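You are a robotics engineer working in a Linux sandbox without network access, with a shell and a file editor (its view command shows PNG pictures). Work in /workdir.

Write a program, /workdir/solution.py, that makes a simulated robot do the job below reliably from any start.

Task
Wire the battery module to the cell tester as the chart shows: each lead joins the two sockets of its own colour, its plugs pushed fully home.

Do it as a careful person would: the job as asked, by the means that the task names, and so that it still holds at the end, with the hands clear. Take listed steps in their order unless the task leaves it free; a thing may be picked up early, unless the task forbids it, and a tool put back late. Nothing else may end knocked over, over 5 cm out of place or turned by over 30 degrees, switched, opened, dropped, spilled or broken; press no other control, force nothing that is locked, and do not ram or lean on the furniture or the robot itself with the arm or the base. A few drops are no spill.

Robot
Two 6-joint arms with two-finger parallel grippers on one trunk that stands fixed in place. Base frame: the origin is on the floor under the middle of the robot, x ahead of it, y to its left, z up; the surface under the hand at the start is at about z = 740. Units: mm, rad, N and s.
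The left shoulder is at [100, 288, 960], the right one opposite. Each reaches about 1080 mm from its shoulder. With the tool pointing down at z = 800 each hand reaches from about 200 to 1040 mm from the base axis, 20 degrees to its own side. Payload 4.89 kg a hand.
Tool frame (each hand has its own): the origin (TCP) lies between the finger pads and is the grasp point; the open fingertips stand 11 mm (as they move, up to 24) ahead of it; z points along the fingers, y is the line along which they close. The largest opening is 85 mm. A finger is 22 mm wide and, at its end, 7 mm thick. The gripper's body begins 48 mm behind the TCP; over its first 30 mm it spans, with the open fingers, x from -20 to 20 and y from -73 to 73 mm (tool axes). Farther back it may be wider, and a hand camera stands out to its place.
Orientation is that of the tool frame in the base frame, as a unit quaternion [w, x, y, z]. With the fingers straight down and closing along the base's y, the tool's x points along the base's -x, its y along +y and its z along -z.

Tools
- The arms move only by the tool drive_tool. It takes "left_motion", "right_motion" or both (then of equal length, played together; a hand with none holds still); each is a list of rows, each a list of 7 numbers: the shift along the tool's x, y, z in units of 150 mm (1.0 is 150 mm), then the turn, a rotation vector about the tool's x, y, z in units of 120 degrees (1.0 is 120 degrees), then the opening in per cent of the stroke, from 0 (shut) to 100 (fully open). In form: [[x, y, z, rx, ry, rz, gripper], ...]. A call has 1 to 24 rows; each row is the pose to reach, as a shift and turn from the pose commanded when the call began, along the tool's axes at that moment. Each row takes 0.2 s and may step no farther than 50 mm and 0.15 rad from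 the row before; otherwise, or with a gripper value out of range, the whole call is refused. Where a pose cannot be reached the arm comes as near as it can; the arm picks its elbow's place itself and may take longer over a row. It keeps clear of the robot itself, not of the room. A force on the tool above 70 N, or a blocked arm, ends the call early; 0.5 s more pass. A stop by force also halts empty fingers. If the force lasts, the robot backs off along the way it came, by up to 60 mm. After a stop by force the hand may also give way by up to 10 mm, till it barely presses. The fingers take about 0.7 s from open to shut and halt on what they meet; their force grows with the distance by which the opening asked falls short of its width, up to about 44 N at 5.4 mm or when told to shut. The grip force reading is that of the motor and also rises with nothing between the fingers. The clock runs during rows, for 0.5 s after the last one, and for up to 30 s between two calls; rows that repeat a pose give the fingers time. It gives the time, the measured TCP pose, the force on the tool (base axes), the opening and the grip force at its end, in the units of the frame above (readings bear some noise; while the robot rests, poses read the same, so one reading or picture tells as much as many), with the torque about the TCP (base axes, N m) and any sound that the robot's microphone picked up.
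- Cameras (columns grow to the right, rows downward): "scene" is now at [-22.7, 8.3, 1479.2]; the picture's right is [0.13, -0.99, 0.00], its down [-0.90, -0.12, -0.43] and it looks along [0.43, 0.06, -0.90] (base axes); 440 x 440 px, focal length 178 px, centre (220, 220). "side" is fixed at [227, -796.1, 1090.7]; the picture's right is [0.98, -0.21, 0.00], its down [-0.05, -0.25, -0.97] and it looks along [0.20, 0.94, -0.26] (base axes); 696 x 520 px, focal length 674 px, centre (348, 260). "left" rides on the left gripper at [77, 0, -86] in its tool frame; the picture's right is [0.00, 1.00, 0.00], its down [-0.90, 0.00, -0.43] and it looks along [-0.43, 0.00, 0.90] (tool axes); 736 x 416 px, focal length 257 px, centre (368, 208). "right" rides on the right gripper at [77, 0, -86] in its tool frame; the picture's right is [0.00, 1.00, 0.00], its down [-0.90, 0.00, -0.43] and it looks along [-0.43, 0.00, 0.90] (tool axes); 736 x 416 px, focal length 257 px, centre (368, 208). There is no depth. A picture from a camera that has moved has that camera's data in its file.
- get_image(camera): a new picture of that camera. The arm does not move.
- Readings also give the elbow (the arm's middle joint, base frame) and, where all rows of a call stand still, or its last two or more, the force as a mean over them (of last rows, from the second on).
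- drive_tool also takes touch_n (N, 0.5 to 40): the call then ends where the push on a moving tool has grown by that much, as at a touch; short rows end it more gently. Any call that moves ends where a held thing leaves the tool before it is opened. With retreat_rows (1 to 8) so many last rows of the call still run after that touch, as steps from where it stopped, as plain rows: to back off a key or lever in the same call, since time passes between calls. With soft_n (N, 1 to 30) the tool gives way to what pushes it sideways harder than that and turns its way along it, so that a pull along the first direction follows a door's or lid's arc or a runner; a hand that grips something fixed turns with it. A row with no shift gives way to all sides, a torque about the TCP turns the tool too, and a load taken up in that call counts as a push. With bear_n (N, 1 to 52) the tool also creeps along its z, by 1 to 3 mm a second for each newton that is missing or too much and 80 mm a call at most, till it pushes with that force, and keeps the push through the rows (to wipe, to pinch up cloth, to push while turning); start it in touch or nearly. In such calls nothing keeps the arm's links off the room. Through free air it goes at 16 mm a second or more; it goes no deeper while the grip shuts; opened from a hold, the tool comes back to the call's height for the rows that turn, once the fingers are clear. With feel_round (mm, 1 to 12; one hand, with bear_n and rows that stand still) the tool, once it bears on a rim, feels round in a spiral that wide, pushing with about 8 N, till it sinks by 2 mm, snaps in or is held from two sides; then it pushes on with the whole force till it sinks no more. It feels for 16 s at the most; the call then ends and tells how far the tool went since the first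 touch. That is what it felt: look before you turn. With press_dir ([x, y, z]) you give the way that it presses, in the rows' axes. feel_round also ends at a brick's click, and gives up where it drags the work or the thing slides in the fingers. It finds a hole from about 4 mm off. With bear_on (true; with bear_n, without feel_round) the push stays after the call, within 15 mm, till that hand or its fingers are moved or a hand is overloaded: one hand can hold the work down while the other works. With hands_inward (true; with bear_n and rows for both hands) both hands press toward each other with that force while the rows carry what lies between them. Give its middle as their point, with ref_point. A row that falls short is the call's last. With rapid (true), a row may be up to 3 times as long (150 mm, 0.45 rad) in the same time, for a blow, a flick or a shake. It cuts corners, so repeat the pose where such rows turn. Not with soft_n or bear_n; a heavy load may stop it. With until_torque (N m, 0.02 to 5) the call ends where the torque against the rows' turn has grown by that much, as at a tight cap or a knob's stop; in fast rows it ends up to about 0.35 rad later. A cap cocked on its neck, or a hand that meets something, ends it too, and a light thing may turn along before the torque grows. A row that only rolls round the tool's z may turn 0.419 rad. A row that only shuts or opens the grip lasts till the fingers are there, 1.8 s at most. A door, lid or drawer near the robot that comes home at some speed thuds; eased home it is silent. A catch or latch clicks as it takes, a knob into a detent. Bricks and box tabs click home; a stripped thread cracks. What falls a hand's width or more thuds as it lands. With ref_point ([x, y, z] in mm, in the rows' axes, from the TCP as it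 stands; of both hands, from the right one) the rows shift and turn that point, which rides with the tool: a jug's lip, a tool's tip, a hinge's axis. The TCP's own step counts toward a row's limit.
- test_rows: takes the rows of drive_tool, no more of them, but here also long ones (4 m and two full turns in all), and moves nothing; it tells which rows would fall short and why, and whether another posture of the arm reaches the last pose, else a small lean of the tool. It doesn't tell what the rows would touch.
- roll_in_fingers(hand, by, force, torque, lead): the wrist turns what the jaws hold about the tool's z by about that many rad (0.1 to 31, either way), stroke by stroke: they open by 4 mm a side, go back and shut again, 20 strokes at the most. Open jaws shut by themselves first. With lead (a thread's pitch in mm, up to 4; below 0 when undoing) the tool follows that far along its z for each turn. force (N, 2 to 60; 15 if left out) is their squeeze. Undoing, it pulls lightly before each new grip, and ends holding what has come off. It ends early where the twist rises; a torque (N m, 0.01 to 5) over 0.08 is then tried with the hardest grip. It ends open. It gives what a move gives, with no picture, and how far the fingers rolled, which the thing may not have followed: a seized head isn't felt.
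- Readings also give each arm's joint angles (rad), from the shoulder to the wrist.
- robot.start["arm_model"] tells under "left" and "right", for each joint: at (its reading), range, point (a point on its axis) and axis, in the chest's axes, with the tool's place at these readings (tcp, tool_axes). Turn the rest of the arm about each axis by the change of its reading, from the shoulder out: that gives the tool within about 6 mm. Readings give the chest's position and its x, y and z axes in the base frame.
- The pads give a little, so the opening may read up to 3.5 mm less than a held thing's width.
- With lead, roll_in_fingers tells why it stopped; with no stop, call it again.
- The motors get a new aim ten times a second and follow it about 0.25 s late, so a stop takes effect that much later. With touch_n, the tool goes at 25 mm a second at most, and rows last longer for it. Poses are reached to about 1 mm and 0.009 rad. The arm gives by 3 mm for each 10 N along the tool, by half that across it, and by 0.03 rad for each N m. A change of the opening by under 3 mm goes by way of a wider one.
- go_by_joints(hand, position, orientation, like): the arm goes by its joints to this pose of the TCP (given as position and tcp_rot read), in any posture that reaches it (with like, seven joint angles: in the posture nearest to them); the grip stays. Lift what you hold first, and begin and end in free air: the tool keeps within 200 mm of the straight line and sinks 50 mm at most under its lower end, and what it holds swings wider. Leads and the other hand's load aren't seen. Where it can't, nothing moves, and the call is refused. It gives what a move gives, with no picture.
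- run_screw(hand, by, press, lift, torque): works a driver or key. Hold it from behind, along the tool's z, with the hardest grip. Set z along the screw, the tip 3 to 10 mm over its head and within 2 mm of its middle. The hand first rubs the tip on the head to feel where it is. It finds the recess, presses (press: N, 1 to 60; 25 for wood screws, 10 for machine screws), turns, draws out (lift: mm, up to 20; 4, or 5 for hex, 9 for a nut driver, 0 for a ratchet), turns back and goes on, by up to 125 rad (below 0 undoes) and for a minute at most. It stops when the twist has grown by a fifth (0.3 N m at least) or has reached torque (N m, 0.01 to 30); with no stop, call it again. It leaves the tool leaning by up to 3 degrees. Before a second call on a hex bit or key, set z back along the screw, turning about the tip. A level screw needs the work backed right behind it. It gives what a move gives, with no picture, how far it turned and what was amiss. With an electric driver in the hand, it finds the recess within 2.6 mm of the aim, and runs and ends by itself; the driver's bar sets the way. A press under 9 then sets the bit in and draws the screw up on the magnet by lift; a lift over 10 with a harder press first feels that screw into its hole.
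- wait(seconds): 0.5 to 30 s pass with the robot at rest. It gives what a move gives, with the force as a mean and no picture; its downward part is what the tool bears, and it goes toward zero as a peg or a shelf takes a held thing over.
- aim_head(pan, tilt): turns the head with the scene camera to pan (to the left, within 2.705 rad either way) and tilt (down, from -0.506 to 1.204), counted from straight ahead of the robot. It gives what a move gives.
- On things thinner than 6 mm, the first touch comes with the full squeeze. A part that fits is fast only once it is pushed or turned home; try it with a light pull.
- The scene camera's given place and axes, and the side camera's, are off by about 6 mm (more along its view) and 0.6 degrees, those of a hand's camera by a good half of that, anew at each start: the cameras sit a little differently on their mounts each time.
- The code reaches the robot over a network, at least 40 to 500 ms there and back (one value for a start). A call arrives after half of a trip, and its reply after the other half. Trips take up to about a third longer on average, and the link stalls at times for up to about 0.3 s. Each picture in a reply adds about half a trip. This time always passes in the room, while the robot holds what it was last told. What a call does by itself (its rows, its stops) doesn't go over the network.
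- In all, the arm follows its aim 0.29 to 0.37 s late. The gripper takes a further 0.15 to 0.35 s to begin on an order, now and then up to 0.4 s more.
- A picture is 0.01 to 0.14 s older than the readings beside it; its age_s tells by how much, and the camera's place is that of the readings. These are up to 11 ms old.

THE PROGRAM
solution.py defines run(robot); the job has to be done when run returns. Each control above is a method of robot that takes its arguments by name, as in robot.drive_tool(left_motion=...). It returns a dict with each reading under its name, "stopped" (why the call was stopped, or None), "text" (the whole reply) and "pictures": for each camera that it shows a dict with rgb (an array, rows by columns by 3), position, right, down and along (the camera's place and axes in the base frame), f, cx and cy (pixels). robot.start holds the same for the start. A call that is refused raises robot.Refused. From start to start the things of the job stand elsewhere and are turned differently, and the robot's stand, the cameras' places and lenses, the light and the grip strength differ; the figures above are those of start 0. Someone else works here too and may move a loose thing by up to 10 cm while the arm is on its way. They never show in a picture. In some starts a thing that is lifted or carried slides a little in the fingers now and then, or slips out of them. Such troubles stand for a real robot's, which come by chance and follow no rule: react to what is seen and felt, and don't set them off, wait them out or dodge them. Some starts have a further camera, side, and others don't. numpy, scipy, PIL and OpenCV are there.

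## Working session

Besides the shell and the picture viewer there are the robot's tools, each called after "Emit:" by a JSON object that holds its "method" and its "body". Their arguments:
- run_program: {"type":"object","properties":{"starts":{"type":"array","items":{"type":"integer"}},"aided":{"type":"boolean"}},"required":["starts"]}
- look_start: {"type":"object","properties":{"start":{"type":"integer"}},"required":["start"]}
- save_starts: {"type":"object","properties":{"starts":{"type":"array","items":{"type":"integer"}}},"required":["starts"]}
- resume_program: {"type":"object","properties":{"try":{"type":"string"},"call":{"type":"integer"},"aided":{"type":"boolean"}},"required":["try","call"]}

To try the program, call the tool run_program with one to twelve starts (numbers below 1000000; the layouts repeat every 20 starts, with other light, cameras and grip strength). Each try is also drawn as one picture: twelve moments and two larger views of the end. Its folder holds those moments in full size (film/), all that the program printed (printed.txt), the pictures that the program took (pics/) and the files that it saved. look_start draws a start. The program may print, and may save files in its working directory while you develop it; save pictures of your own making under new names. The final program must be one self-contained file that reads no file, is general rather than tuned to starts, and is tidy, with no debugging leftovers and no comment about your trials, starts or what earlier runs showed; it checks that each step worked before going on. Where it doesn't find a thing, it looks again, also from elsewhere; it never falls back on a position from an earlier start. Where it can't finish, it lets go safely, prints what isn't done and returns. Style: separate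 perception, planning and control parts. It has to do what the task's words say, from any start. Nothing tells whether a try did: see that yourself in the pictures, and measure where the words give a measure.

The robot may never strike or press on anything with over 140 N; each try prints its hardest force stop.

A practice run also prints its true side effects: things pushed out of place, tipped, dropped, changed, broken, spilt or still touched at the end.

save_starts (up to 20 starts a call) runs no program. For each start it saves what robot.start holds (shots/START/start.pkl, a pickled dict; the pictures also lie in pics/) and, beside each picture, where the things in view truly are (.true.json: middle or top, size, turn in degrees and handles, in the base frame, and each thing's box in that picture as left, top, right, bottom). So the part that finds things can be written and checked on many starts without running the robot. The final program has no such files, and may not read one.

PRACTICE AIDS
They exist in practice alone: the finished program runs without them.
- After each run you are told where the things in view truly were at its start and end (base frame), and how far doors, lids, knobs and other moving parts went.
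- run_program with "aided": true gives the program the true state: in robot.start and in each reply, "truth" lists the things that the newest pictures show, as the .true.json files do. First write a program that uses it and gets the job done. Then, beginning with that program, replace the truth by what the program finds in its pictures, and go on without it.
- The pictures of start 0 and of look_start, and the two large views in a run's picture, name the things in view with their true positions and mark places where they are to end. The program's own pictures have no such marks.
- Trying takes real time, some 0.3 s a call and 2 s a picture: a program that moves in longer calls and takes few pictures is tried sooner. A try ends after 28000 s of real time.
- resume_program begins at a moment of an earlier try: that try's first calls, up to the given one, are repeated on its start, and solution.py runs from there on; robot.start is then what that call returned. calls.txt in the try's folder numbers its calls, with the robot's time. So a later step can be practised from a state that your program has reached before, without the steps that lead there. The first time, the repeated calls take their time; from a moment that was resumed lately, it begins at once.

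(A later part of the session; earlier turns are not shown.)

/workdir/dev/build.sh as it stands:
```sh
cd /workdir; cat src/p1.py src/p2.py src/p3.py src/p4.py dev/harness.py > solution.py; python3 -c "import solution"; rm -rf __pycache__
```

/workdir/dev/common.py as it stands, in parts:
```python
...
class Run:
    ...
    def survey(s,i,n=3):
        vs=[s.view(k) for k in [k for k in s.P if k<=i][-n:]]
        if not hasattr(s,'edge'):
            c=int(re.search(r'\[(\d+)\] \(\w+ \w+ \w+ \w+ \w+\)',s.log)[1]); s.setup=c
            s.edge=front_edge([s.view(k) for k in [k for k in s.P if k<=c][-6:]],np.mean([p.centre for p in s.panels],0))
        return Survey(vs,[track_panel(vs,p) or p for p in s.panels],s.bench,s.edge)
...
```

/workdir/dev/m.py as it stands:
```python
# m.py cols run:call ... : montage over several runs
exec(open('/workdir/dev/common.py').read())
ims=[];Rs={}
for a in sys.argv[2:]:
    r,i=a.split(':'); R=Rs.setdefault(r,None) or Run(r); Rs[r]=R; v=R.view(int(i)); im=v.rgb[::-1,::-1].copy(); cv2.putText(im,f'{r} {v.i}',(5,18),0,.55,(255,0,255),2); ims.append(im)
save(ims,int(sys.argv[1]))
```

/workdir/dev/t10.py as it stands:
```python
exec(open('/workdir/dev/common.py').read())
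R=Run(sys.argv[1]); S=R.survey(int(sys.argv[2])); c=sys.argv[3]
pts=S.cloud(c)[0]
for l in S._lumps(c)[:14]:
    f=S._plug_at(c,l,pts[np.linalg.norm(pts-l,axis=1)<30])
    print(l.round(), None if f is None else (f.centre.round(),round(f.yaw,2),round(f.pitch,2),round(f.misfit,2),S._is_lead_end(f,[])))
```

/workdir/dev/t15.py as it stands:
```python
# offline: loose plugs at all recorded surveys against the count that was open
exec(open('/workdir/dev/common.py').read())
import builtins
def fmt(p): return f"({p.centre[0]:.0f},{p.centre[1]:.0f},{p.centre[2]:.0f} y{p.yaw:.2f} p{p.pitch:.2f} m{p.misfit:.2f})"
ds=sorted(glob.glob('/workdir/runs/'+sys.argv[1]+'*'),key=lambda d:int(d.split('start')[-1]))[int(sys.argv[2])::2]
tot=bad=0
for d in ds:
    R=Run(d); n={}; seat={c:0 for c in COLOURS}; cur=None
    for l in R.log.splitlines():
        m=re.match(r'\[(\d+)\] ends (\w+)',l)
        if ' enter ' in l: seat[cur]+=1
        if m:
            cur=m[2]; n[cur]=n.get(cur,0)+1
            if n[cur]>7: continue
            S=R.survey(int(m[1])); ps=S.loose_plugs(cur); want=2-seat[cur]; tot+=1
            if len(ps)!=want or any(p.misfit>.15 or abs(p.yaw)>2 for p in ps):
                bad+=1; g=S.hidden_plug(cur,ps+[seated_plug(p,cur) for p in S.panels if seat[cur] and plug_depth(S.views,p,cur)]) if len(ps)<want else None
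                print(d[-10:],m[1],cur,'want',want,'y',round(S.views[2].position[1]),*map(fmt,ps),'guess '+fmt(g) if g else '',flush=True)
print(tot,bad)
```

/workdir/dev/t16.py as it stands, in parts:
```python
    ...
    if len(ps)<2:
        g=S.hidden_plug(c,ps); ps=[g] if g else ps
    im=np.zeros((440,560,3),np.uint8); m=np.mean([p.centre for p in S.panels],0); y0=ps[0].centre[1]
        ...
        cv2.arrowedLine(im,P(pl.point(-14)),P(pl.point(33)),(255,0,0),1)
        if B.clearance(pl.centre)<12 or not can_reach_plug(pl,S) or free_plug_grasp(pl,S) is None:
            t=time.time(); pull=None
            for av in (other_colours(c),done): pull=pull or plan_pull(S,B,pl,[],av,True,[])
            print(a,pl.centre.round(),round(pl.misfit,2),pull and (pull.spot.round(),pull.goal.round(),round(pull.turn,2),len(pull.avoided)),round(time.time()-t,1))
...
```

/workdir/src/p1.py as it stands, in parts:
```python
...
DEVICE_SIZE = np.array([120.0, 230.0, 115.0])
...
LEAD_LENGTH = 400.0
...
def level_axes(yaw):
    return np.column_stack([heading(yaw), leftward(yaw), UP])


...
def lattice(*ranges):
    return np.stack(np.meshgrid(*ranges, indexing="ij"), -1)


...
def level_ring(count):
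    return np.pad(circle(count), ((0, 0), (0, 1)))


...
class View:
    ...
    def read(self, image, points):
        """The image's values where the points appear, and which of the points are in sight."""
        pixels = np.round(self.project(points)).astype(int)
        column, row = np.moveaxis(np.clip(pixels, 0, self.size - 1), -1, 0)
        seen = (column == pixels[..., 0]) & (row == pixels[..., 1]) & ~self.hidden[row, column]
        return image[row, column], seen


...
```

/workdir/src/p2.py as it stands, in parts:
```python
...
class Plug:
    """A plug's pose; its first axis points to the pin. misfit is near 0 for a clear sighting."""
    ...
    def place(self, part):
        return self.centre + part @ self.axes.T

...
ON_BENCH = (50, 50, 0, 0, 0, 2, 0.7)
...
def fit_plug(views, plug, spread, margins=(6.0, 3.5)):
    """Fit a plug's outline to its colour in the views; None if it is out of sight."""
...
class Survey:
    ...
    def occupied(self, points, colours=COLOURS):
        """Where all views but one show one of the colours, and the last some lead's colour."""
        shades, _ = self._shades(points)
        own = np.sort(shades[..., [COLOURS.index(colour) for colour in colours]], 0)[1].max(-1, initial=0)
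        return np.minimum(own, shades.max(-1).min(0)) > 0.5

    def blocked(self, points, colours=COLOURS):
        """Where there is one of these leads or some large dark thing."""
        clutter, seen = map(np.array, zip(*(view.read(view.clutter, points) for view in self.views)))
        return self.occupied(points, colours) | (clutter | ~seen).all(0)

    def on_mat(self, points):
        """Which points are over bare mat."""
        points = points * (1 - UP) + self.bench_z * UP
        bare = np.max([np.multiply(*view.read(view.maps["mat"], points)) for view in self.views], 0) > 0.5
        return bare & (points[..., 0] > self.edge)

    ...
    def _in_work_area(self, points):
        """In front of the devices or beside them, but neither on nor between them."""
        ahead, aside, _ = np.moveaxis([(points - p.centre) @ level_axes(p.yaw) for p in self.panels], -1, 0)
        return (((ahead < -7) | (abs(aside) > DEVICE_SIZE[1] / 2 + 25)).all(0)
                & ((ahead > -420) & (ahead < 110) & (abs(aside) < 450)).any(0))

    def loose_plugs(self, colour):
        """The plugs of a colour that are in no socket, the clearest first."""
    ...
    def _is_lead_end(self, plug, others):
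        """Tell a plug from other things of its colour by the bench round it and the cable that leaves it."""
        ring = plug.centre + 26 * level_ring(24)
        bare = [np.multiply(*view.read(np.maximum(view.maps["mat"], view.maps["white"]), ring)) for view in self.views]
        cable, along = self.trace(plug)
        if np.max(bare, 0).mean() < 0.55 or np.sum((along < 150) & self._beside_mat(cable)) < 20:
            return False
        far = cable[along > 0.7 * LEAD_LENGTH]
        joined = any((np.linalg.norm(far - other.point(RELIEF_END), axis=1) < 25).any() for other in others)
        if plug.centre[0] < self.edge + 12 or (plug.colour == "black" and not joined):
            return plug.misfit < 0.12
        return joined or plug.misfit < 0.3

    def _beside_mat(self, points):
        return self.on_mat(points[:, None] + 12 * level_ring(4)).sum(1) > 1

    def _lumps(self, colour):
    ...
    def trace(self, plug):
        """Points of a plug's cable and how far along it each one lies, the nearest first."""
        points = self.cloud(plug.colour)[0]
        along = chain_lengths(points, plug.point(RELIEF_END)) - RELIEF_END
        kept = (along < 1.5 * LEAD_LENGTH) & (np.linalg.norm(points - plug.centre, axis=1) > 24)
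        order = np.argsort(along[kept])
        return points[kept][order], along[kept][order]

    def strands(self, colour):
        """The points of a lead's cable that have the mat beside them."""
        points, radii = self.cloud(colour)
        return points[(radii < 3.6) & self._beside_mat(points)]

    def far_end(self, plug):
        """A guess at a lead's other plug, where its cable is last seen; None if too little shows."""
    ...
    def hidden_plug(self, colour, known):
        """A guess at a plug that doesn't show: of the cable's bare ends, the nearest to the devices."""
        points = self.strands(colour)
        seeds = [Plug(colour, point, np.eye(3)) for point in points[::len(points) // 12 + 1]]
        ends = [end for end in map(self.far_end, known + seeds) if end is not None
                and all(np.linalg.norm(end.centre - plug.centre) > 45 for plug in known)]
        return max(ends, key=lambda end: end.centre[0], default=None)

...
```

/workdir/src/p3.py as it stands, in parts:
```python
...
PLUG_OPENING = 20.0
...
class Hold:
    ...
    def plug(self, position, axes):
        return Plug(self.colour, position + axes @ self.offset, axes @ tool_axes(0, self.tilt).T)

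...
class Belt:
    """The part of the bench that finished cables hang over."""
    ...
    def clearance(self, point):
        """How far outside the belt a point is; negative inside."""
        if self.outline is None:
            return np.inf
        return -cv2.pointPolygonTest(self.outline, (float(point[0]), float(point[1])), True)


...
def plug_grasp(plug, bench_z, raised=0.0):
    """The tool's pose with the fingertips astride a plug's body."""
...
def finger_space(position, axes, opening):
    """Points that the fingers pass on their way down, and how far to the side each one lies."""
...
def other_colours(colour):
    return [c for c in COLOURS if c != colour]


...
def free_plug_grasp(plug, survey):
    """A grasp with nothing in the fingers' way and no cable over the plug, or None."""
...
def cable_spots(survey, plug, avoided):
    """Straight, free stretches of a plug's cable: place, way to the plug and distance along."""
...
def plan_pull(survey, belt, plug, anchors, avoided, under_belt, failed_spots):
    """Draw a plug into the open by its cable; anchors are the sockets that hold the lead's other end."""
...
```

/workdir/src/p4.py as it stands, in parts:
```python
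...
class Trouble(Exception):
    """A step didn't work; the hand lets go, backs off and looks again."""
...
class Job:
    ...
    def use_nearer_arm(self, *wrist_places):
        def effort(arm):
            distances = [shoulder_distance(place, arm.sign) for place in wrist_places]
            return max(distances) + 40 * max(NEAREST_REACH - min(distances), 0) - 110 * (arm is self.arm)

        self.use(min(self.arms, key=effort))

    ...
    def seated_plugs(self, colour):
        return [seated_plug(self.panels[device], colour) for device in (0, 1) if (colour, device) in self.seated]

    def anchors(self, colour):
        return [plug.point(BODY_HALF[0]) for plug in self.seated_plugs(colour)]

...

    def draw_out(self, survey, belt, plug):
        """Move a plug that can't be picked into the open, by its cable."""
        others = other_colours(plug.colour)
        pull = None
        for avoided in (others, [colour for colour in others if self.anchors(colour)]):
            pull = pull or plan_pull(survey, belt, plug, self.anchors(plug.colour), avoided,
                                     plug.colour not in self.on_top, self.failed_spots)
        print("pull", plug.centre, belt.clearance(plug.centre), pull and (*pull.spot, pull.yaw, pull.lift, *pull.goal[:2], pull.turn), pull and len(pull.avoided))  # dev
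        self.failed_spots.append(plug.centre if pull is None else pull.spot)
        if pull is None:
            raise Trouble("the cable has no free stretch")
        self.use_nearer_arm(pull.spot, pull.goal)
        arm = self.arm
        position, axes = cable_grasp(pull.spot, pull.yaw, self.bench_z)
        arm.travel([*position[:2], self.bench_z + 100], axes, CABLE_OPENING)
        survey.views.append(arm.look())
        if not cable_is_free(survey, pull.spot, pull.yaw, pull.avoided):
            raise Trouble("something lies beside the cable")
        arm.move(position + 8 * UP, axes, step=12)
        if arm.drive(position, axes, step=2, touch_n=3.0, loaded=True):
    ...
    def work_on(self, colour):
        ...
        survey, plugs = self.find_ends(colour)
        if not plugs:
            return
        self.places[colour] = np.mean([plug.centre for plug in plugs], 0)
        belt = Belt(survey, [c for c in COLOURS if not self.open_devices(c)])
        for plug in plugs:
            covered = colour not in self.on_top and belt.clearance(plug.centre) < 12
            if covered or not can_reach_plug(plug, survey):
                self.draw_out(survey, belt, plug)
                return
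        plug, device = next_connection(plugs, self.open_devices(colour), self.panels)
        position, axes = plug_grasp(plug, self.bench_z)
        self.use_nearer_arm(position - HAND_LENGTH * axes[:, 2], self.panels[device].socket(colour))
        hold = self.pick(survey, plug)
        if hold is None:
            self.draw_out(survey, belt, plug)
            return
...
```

View /workdir/dev/a.png

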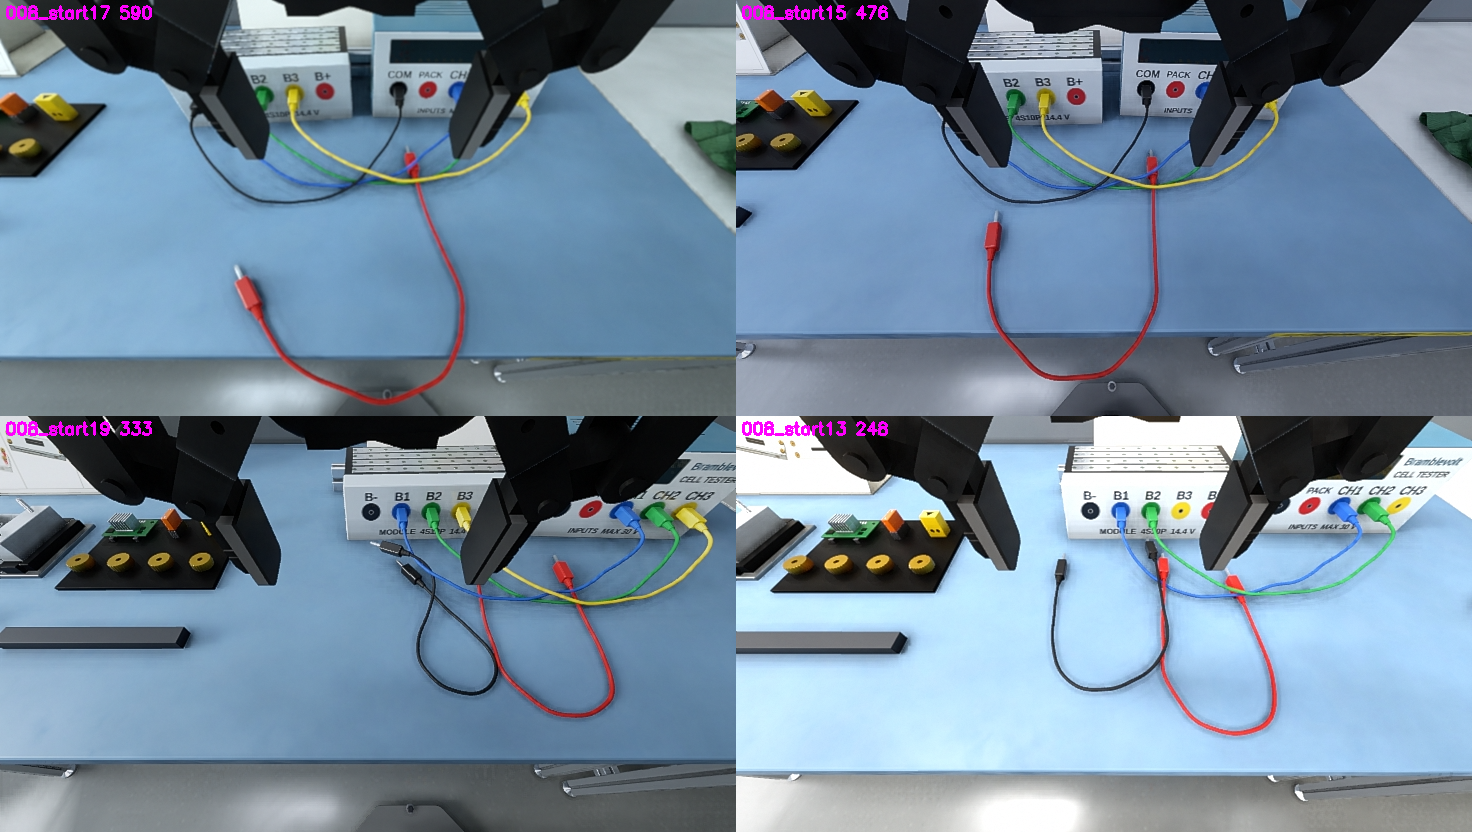

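```bash
cd /workdir; cat > dev/t17.py <<'E'
# why is a grasp cluttered? all recorded picks (4 views) and the 3-view survey before
exec(open('/workdir/dev/common.py').read())
import builtins
_p=builtins.print
def print(*a,**k):
    if a and a[0]=="  clutter": return
    _p(*a,**k)
ds=sorted(glob.glob('/workdir/runs/'+sys.argv[1]+'*'),key=lambda d:int(d.split('start')[-1]))[int(sys.argv[2])::2]
for d in ds:
    R=Run(d); out=[]
    for l in R.log.splitlines():
        m=re.match(r'\[(\d+)\] pick (\w+) \((\S+) (\S+)\) (\S+)',l)
        if not m: continue
        S=R.survey(int(m[1]),4); c=m[2]
        pl=Plug(c,np.array([float(m[3]),float(m[4]),R.bench+6]),level_axes(float(m[5])))
        pl=fit_plug([S.views[-1]],pl,ON_BENCH) or pl
        over = lattice(np.arange(-20.0, 38, 2), np.arange(-6.0, 7, 2), np.arange(9.0, 56, 2)).reshape(-1, 3)
        over = pl.place(over[:, :1] * [1, 0, 0]) + (over * [0, 1, 1]) @ level_axes(pl.yaw).T
        pts,aside=finger_space(*plug_grasp(pl,S.bench_z),PLUG_OPENING); pts=pts[aside>9]
        a=S.occupied(over,other_colours(c)).sum(); b=S.occupied(pts).sum(); e=S.blocked(pts).sum()
        nxt=R.log.split(l)[1].splitlines()[1][:30]
        if a+e: out.append(f"{m[1]} {c} over {a} occ {b} blocked {e} own {S.occupied(pts,[c]).sum()} -> {nxt}")
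    print(d[-11:],*out,sep='\n   ',flush=True)
E
(python3 dev/t17.py 008 0 > /tmp/o0 &  python3 dev/t17.py 008 1 > /tmp/o1; wait); cat /tmp/o0 /tmp/o1
```

```text
/008_start8
008_start10
008_start13
   339 black over 3 occ 7 blocked 7 own 0 -> [339]   clutter .00 3 7
   525 red over 1 occ 61 blocked 61 own 61 -> [525]   clutter .00 1 62
   587 red over 0 occ 2 blocked 2 own 0 -> [587]   clutter .00 0 1
008_start17
   153 blue over 30 occ 0 blocked 0 own 0 -> [153]   clutter .00 30 0
   182 blue over 0 occ 13 blocked 13 own 0 -> [182]   clutter .00 0 13
008_start19
   269 yellow over 0 occ 2 blocked 2 own 0 -> [272]   grip 11.8 (.75 -1.1 -.
008_start34
   90 green over 1 occ 5 blocked 5 own 0 -> [93]   grip 12.2 (-1.0 -.06 -.
/008_start9
   318 black over 0 occ 1111 blocked 1900 own 1111 -> [318]   clutter .00 0 1113
   342 black over 0 occ 1104 blocked 1907 own 1104 -> [342]   clutter .00 0 1106
   366 black over 0 occ 1130 blocked 1933 own 1130 -> [366]   clutter .00 0 1132
   401 black over 0 occ 1121 blocked 1917 own 1121 -> [401]   clutter .00 0 1120
008_start12
   180 green over 24 occ 576 blocked 576 own 0 -> [180]   clutter .00 24 576
   300 yellow over 186 occ 4 blocked 4 own 0 -> [300]   clutter .00 166 0
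   329 yellow over 1 occ 9 blocked 9 own 9 -> [329]   clutter .00 1 9
008_start15
   357 yellow over 32 occ 2 blocked 2 own 0 -> [357]   clutter .00 14 3
   388 yellow over 0 occ 3 blocked 3 own 0 -> [388]   clutter .00 0 1
008_start18
   159 blue over 72 occ 9 blocked 9 own 0 -> [159]   clutter .00 71 9
008_start31
   314 yellow over 4 occ 38 blocked 38 own 0 -> [314]   clutter .00 4 38
008_start36
   230 blue over 0 occ 25 blocked 25 own 0 -> [230]   clutter .00 0 25
   1451 black over 0 occ 30 blocked 1300 own 30 -> [1451] Trying again: the plug 
```

```bash
cd /workdir; python3 - <<'E'
import re
p='src/p2.py'; s=open(p).read()
s=s.replace("""        ahead, aside, _ = np.moveaxis([(points - p.centre) @ level_axes(p.yaw) for p in self.panels], -1, 0)
        return (((ahead < -7) | (abs(aside) > DEVICE_SIZE[1] / 2 + 25)).all(0)
""","""        ahead, aside, above = np.moveaxis([(points - p.centre) @ level_axes(p.yaw) for p in self.panels], -1, 0)
        return (((ahead < -22 - above / 3) | (abs(aside) > DEVICE_SIZE[1] / 2 + 25)).all(0)
""")
open(p,'w').write(s)
p='src/p4.py'; s=open(p).read()
old=s[s.index("    def draw_out("):s.index("        self.use_nearer_arm(pull.spot, pull.goal)")]
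new='''    def choose_pull(self, survey, belt, plug, plugs):
        """A pull near the plug, else where its cable comes into sight, else one that may take a loose lead along."""
        colour = plug.colour
        others = other_colours(colour)
        in_sight = survey.hidden_plug(colour, plugs + self.seated_plugs(colour))
        for end, avoided in ((plug, others), (in_sight, others), (plug, list(filter(self.anchors, others)))):
            pull = end and plan_pull(survey, belt, end, self.anchors(colour), avoided,
                                     colour not in self.on_top, self.failed_spots)
            print("pull", plug.centre, belt.clearance(plug.centre), end is plug, pull and (*pull.spot, pull.yaw, pull.lift, *pull.goal[:2], pull.turn), len(avoided))  # dev
            if pull:
                self.failed_spots.append(pull.spot)
                return pull
        self.failed_spots.append(plug.centre)
        raise Trouble("the cable has no free stretch")

    def draw_out(self, survey, pull):
        """Move a plug that can't be picked into the open, by its cable."""
'''
s=s.replace(old,new)
s=s.replace("self.draw_out(survey, belt, plug)","self.draw_out(survey, self.choose_pull(survey, belt, plug, plugs))")
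open(p,'w').write(s)
p='dev/t16.py'; s=open(p).read()
s=s.replace("ps=[g] if g else ps","ps=ps+[g] if g else ps")
s=s.replace(" or free_plug_grasp(pl,S) is None:",":")
s=s.replace("for av in (other_colours(c),done): pull=pull or plan_pull(S,B,pl,[],av,True,[])","for e,av in ((pl,other_colours(c)),(S.hidden_plug(c,ps),other_colours(c)),(pl,done)):\n                if e and not pull: pull=plan_pull(S,B,e,[],av,True,[]); pl=e")
open(p,'w').write(s)
E
grep -n "pull\|ends" runs/008_start36/out.txt | head -20; python3 dev/t16.py 008_start13:248:black 008_start19:333:black 008_start19:382:black 008_start17:590:red 008_start15:476:red 008_start9:318:black 008_start17:244:yellow 008_start36:295:black 008_start17:354:yellow
```

```text
4:[132] ends green (492 -134 745 .30 -.00 .04) (459 -27.2 745 .30 .01 .04)
12:[167] ends green (497 -130 746 -1.0 -.00 .04)
20:[201] ends blue (544 102 745 -.29 .01 .02) (576 209 745 -.29 .01 .02)
21:[201] pull (544 102 745) 11.8 (507 112 747 -.30 14.0 420 89.2 .00)
23:[224] ends blue (457 76.3 744 -.40 -.02 .02) (576 209 745 -.28 -.01 .02)
33:[260] ends blue (565 199 744 .83 -.02 .02)
41:[296] ends black
44:[305] ends black
47:[314] ends black (529 262 744 -.22 -.08 .04)
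50:[325] ends black (553 92.5 746 -.42 -.23 .06)
54:[336] ends black
57:[345] ends black
60:[354] ends black (528 261 745 -.23 -.08 .04)
63:[365] ends black (552 90.7 747 -.55 -.15 .06)
67:[376] ends black
70:[385] ends black
73:[394] ends black (529 262 743 -.24 -.06 .04)
76:[405] ends black (553 92.6 746 -.40 -.25 .06)
80:[416] ends black
83:[425] ends black
008_start13:248:black [611. 186. 750.] 0.06 None 0.1
008_start19:333:black [461.  59. 745.] 0.09 (array([401.,  45., 750.]), array([349.,  75., 750.]), 0.0, 4) 1.2
008_start19:382:black [461.  59. 745.] 0.09 (array([399.,  46., 748.]), array([347.,  76., 748.]), 0.0, 4) 0.8
008_start17:590:red [456.  -2. 744.] 0.21 (array([394.,  -9., 742.]), array([303., -62., 742.]), 0.0, 4) 0.6
008_start15:476:red [434. -45. 745.] 0.16 (array([364., -39., 741.]), array([277., -63., 741.]), 0.0, 4) 0.8Traceback (most recent call last):
  File "/workdir/dev/t16.py", line 14, in <module>
    im=np.zeros((440,560,3),np.uint8); m=np.mean([p.centre for p in S.panels],0); y0=ps[0].centre[1]
                                                                                     ~~^^^
IndexError: list index out of range
```

View /workdir/dev/a.png

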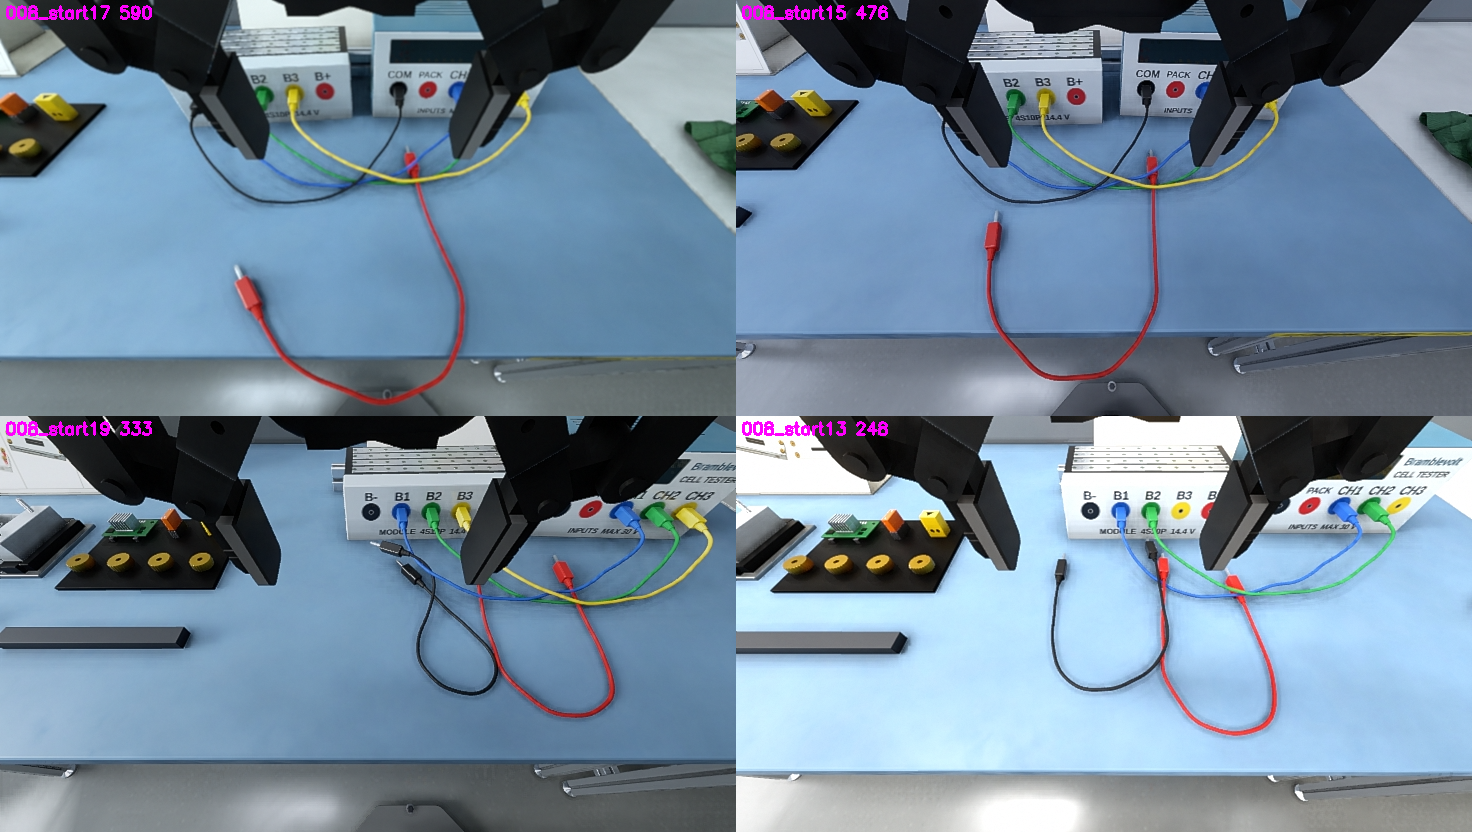

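```bash
cd /workdir; sed -i 's/y0=ps\[0\].centre\[1\]/y0=S.views[2].position[1]/' dev/t16.py; grep -n "ends" runs/008_start9/out.txt | sed -n 7,10p;  grep -n "ends" runs/008_start17/out.txt | sed -n 5,14p; python3 dev/t16.py 008_start13:248:black 008_start19:333:black 008_start19:382:black 008_start36:296:black 008_start36:314:black 008_start36:325:black 008_start17:274:black 008_start17:354:black 008_start9:329:black
```

```text
47:[280] ends yellow (392 -224 745 -1.4 -.03 .04)
55:[314] ends black (503 384 744 .01 .02 .03) (361 423 747 -1.4 -.01 .28) (356 533 749 -1.5 .03 .34)
63:[329] ends black (503 383 745 .01 .04 .03) (362 417 746 -2.2 .99 .25) (357 529 748 -1.5 -.05 .35)
68:[338] ends black (502 383 745 .01 .02 .03) (361 422 746 -1.4 .11 .25) (355 546 751 -1.5 -.01 .40)
36:[212] ends blue (432 252 744 1.1 -.02 .02)
44:[245] ends black
47:[254] ends black
50:[263] ends black (437 323 744 .42 .01 .03)
53:[274] ends black (515 214 747 -2.8 .23 .08)
57:[285] ends black
60:[294] ends black
63:[303] ends black (437 324 743 .42 .01 .03)
66:[314] ends black (514 214 747 -2.8 .22 .06)
70:[325] ends black
008_start13:248:black [611. 186. 750.] 0.06 None 0.1
008_start19:333:black [461.  59. 745.] 0.09 (array([401.,  45., 750.]), array([349.,  75., 750.]), 0.0, 4) 1.3
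008_start19:382:black [461.  59. 745.] 0.09 (array([399.,  46., 748.]), array([347.,  76., 748.]), 0.0, 4) 1.1
008_start36:296:black [553.  92. 748.] 0.03 (array([497., 123., 749.]), array([419., 168., 749.]), 0.0, 4) 1.1
008_start36:314:black [554.  92. 746.] 0.05 (array([512., 115., 750.]), array([447., 153., 750.]), 0.0, 4) 0.9
008_start36:325:black [551.  90. 749.] 0.06 None 1.7
008_start17:274:black [514. 214. 747.] 0.06 None 0.7
008_start17:354:black [514. 212. 748.] 0.04 None 0.6
```

View /workdir/dev/a.png

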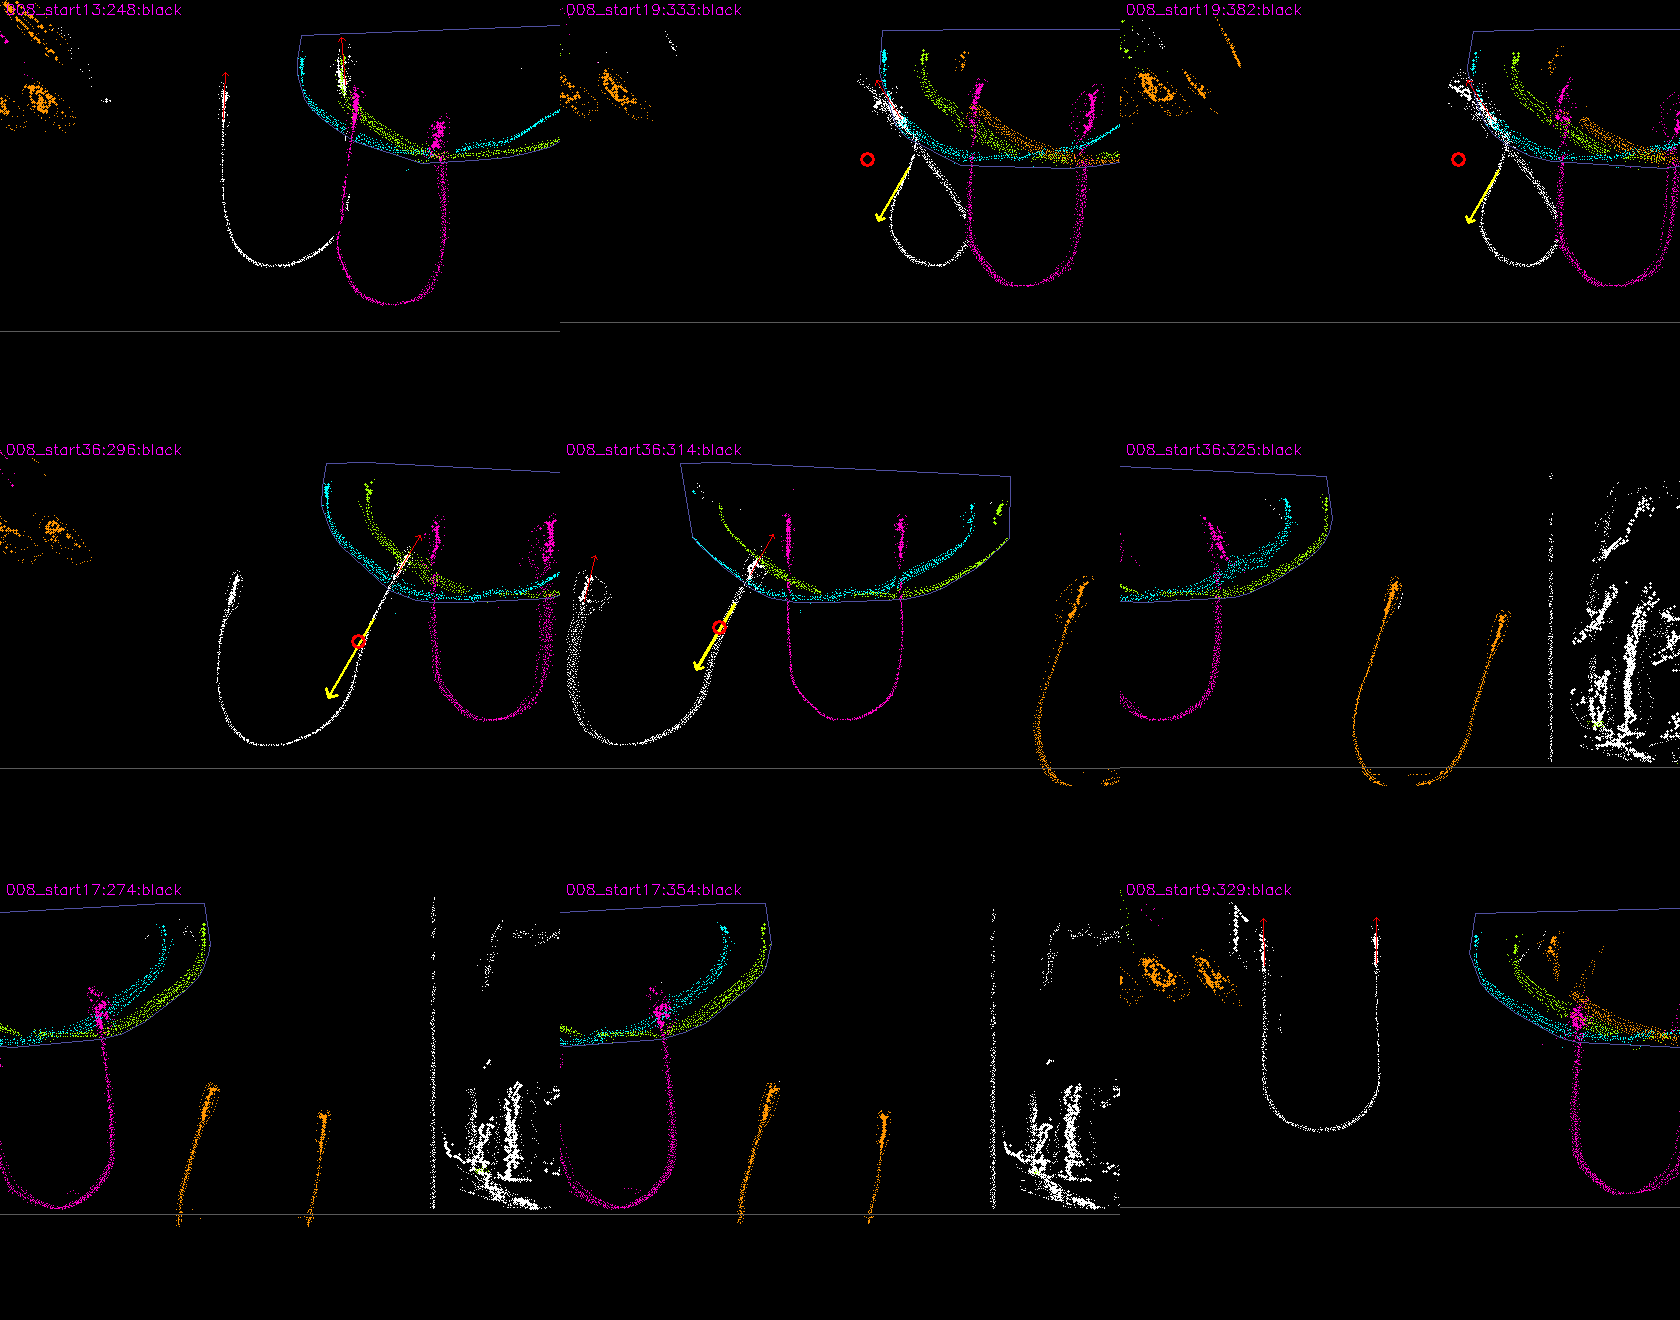

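```bash
cd /workdir; python3 - <<'E'
p='src/p2.py'; s=open(p).read()
s=s.replace("""        return self.on_mat(points[:, None] + 12 * level_ring(4)).sum(1) > 1
""","""        \"\"\"Which points have the mat on both sides.\"\"\"
        return self.on_mat(points[:, None] + 12 * level_ring(8)).reshape(-1, 2, 4).all(1).sum(1) > 1
""")
open(p,'w').write(s)
E
cat > /tmp/a.py <<'E'
exec(open('/workdir/dev/common.py').read())
R=Run('008_start13'); S=R.survey(248); ps=S.loose_plugs('black')
for p in ps:
    pts,al=S.trace(p); e=S.far_end(p); print(p.centre,len(pts),al.max(initial=0),S._beside_mat(pts).sum(),e and (e.centre,e.yaw))
g=S.hidden_plug('black',ps); print(g)
R=Run('008_start17'); S=R.survey(274); print(len(S.strands('black')), S.hidden_plug('black',[]))
R=Run('008_start36'); S=R.survey(325); print(len(S.strands('black')), S.hidden_plug('black',[]))
E
python3 /tmp/a.py
```

```text
[575.65649955 306.12799967 744.90970803] 463 315.79705428201754 462 (array([487.29163615, 181.38064721, 745.39322646]), -0.12415633254815173)
[610.88672781 186.1411663  749.91942875] 34 91.94430671940215 23 None
Plug(colour='black', centre=array([487.29163615, 181.38064721, 745.39322646]), axes=array([[ 0.9923025,  0.1238376,  0.       ],
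       [-0.1238376,  0.9923025,  0.       ],
       [ 0.       ,  0.       ,  1.       ]]), misfit=1.0)
461 Plug(colour='black', centre=array([605.62332753, 246.63511623, 740.08176229]), axes=array([[ 0.93014758, -0.3671859 ,  0.        ],
       [ 0.3671859 ,  0.93014758,  0.        ],
       [ 0.        ,  0.        ,  1.        ]]), misfit=1.0)
440 Plug(colour='black', centre=array([618.31084007,  28.35227273, 761.45051392]), axes=array([[ 0.80133923,  0.59821019,  0.        ],
       [-0.59821019,  0.80133923,  0.        ],
       [ 0.        ,  0.        ,  1.        ]]), misfit=1.0)
```

```bash
cd /workdir; sed -n 18,27p dev/t16.py; cat > /tmp/a.py <<'E'
exec(open('/workdir/dev/common.py').read())
R=Run('008_start13'); S=R.survey(248); ps=S.loose_plugs('black')
g=S.hidden_plug('black',ps); pts,al=S.trace(g); print(len(pts),al[::30])
print(list(cable_spots(S,g,other_colours('black')))[:5])
print(plan_pull(S,Belt(S,['blue','green']),g,[],other_colours('black'),True,[]))
E
python3 /tmp/a.py
```

```text
    if B.outline is not None: cv2.polylines(im,[np.array([P(p) for p in B.outline[:,0]])],True,(80,80,160))
    for pl in ps:
        cv2.arrowedLine(im,P(pl.point(-14)),P(pl.point(33)),(255,0,0),1)
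        if B.clearance(pl.centre)<12 or not can_reach_plug(pl,S):
            t=time.time(); pull=None
            for e,av in ((pl,other_colours(c)),(S.hidden_plug(c,ps),other_colours(c)),(pl,done)):
                if e and not pull: pull=plan_pull(S,B,e,[],av,True,[]); pl=e
            print(a,pl.centre.round(),round(pl.misfit,2),pull and (pull.spot.round(),pull.goal.round(),round(pull.turn,2),len(pull.avoided)),round(time.time()-t,1))
            if pull:
                cv2.arrowedLine(im,P(pull.spot),P(pull.goal),(255,255,0),2); cv2.circle(im,P(pulled_pose(pl,pull.spot,pull.goal,pull.turn)[0]),6,(255,0,0),2)
525 [ 52.99364348  64.75549181  74.78710747  86.6685111   98.79235979 111.86361408 132.34872039 144.86838012 154.75982932 164.87268645 177.81206651 196.82638833 220.43326187 248.65334788 273.2404652
 292.23940925 310.1563957  323.67099519]
[(array([429.23569451, 213.77769706, 743.84006613]), -0.9988257301709803, 75.9202485259227), (array([426.85383953, 217.44520577, 744.09598596]), -1.0479790740823924, 80.29547957521675), (array([426.40216291, 218.49840618, 743.18700972]), -1.0741521672876113, 81.4063134607159), (array([424.56908403, 221.79501954, 743.5286041 ]), -1.092778836461339, 85.20438577058138), (array([423.57198466, 223.93334687, 743.0240541 ]), -1.1260923365743567, 87.55214701054979)]
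Pull(spot=array([429.23569451, 213.77769706, 743.84006613]), yaw=-0.9988257301709803, lift=14.0, goal=array([391.73569451, 278.72960235, 743.84006613]), turn=0.0, avoided=['blue', 'green', 'yellow', 'red'])
```

```bash
cd /workdir; time (python3 dev/t15.py 008 0 > /tmp/o0 2>&1 &  python3 dev/t15.py 008 1 > /tmp/o1 2>&1; wait); cat /tmp/o0 /tmp/o1 | grep -v "depth\|clutter"
```

```text
008_start8 154 green want 2 y -138 (469,-193,747 y-0.07 p0.05 m0.04) (475,-81,747 y-0.06 p0.05 m0.17) 
08_start13 266 black want 2 y 249 (576,306,745 y-0.05 p0.05 m0.04) guess (503,201,745 y-2.20 p0.00 m1.00)
08_start13 284 black want 2 y 249 (575,306,745 y-0.04 p0.03 m0.04) guess (486,182,747 y-0.06 p0.00 m1.00)
08_start13 293 black want 2 y 249 (576,306,745 y-0.05 p0.04 m0.04) guess (487,182,746 y-0.04 p0.00 m1.00)
08_start13 302 black want 2 y 250 (575,306,745 y-0.05 p0.04 m0.04) guess (485,182,746 y-0.09 p0.00 m1.00)
08_start13 439 yellow want 1 y -177 (467,-162,746 y-1.56 p0.03 m0.04) (552,145,759 y0.72 p-0.08 m0.22) 
08_start17 274 black want 2 y -183 (514,214,747 y-2.75 p0.23 m0.06) guess (606,247,740 y0.38 p0.00 m1.00)
08_start17 590 red want 2 y 55 (296,160,743 y0.65 p-0.05 m0.04) (456,-2,744 y0.13 p0.05 m0.21) 
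08_start19 333 black want 2 y 114 (461,59,745 y0.57 p-0.01 m0.09) guess (508,110,787 y0.74 p0.00 m1.00)
08_start19 342 black want 2 y 146 (461,59,745 y0.59 p0.01 m0.08) guess (511,103,771 y0.67 p0.00 m1.00)
08_start19 353 black want 2 y -95 guess (534,128,763 y0.56 p0.00 m1.00)
08_start19 362 black want 2 y -60 guess (505,110,736 y0.77 p0.00 m1.00)
08_start19 371 black want 2 y -94 guess (545,134,764 y0.56 p0.00 m1.00)
08_start19 382 black want 2 y 144 (461,59,745 y0.57 p0.00 m0.09) guess (539,120,780 y0.55 p0.00 m1.00)
08_start19 391 black want 2 y 71 (463,59,743 y0.56 p-0.01 m0.10) guess (540,106,757 y0.34 p0.00 m1.00)
97 15
08_start12 325 yellow want 2 y -215 (547,-287,745 y0.10 p0.03 m0.05) guess (321,-112,747 y1.24 p0.00 m1.00)
08_start12 353 yellow want 2 y -211 (528,-290,745 y0.47 p-0.00 m0.04) guess (313,-156,749 y1.39 p0.00 m1.00)
08_start15 451 red want 2 y 20 (429,79,746 y0.05 p-0.14 m0.13) (439,-44,748 y2.98 p0.55 m0.14) 
08_start15 476 red want 2 y 16 (338,130,744 y0.13 p-0.01 m0.04) (434,-45,745 y-0.05 p0.07 m0.16) 
08_start36 325 black want 2 y -235 (551,90,749 y-0.79 p0.01 m0.06) guess (618,28,761 y-0.64 p0.00 m1.00)
98 5
real	5m29.682s
user	10m49.270s
sys	0m1.770s
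```

```bash
cd /workdir; python3 dev/m.py 2 008_start12:325 008_start12:321 008_start12:353 008_start13:439; python3 dev/t10.py 008_start12 325 yellow; grep -n "\[3[2-6]" runs/008_start12/out.txt
```

```text
[ 541. -286.  747.] (array([ 547., -287.,  745.]), 0.1, 0.03, 0.05, True)
[ 315. -126.  743.] (array([ 316., -127.,  745.]), 1.2, -0.02, 0.05, False)
[ 294. -194.  746.] (array([ 291., -200.,  744.]), -1.81, -0.02, 0.31, False)
[ 295. -261.  746.] (array([ 291., -254.,  751.]), 1.92, 0.37, 0.34, False)
[ 307. -147.  744.] (array([ 314., -130.,  746.]), 1.2, 0.04, 0.04, False)
59:[325] ends yellow (314 -130 746 1.2 .04 .04) (547 -287 745 .10 .04 .05) (291 -201 744 -1.8 .00 .32) (291 -254 750 1.9 .37 .35)
60:[325]   depth yellow 34.2 .86
61:[325]   depth yellow 31.1 .83
62:[329] pick yellow (317 -126) 1.2 .04 free (-1.1 -1.4 1.3) .03 .05 True
63:[329]   clutter .00 1 9
64:[329]   clutter 3.5 1 12
65:[329] pull (314 -130 746) 170 (321 -308 742 -.71 14.0 321 -368 .00)
66:[339]   cable 2.7 (.12 .24 1.5)
67:[341] Trying again: the pose is out of reach
68:[353] ends yellow (310 -170 745 1.4 .01 .04) (528 -290 745 .47 -.00 .04) (292 -250 747 -1.8 .19 .28) (293 -302 748 1.9 .28 .39)
69:[353]   depth yellow 34.0 .86
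70:[353]   depth yellow 29.2 .86
71:[357] pick yellow (311 -170) 1.4 .04 free (-.66 -.58 .62) .01 .04 True
72:[360]   grip 11.8 (.11 .10 -.34)
73:[365]   panel (1.6 -1.0) .00
74:[368]   slip (1.1 -.42) .01
```

View /workdir/dev/a.png

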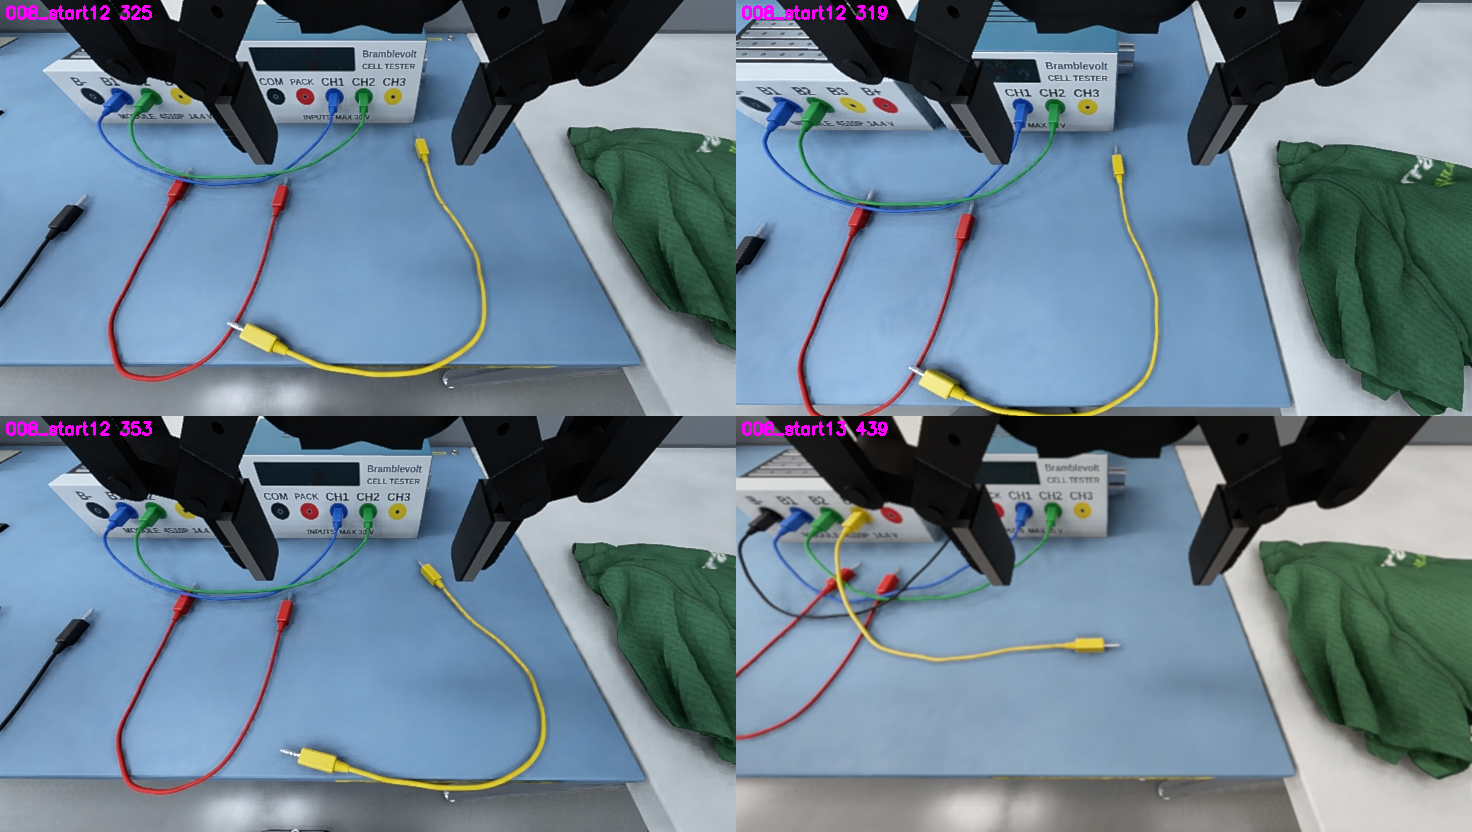

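```bash
cd /workdir; python3 - <<'E'
p='src/p2.py'; s=open(p).read()
s=s.replace("""        if np.max(bare, 0).mean() < 0.55 or np.sum((along < 150) & self._beside_mat(cable)) < 20:
""","""        near = cable[along < (LEAD_LENGTH if plug.misfit < 0.1 else 150)]
        if np.max(bare, 0).mean() < 0.55 or self._beside_mat(near).sum() < 20:
""")
open(p,'w').write(s)
E
python3 dev/t10.py 008_start12 325 yellow; cat > /tmp/a.py <<'E'
exec(open('/workdir/dev/common.py').read())
R=Run('008_start12'); S=R.survey(325); print(S._beside_mat(np.zeros((0,3))), S.far_end(Plug('red',np.array([0,0,0.]),np.eye(3))))
E
python3 /tmp/a.py; sh dev/build.sh
```

```text
[ 541. -286.  747.] (array([ 547., -287.,  745.]), 0.1, 0.03, 0.05, True)
[ 315. -126.  743.] (array([ 316., -127.,  745.]), 1.2, -0.02, 0.05, True)
[ 294. -194.  746.] (array([ 291., -200.,  744.]), -1.81, -0.02, 0.31, False)
[ 295. -261.  746.] (array([ 291., -254.,  751.]), 1.92, 0.37, 0.34, False)
[ 307. -147.  744.] (array([ 314., -130.,  746.]), 1.2, 0.04, 0.04, True)
[] None
```

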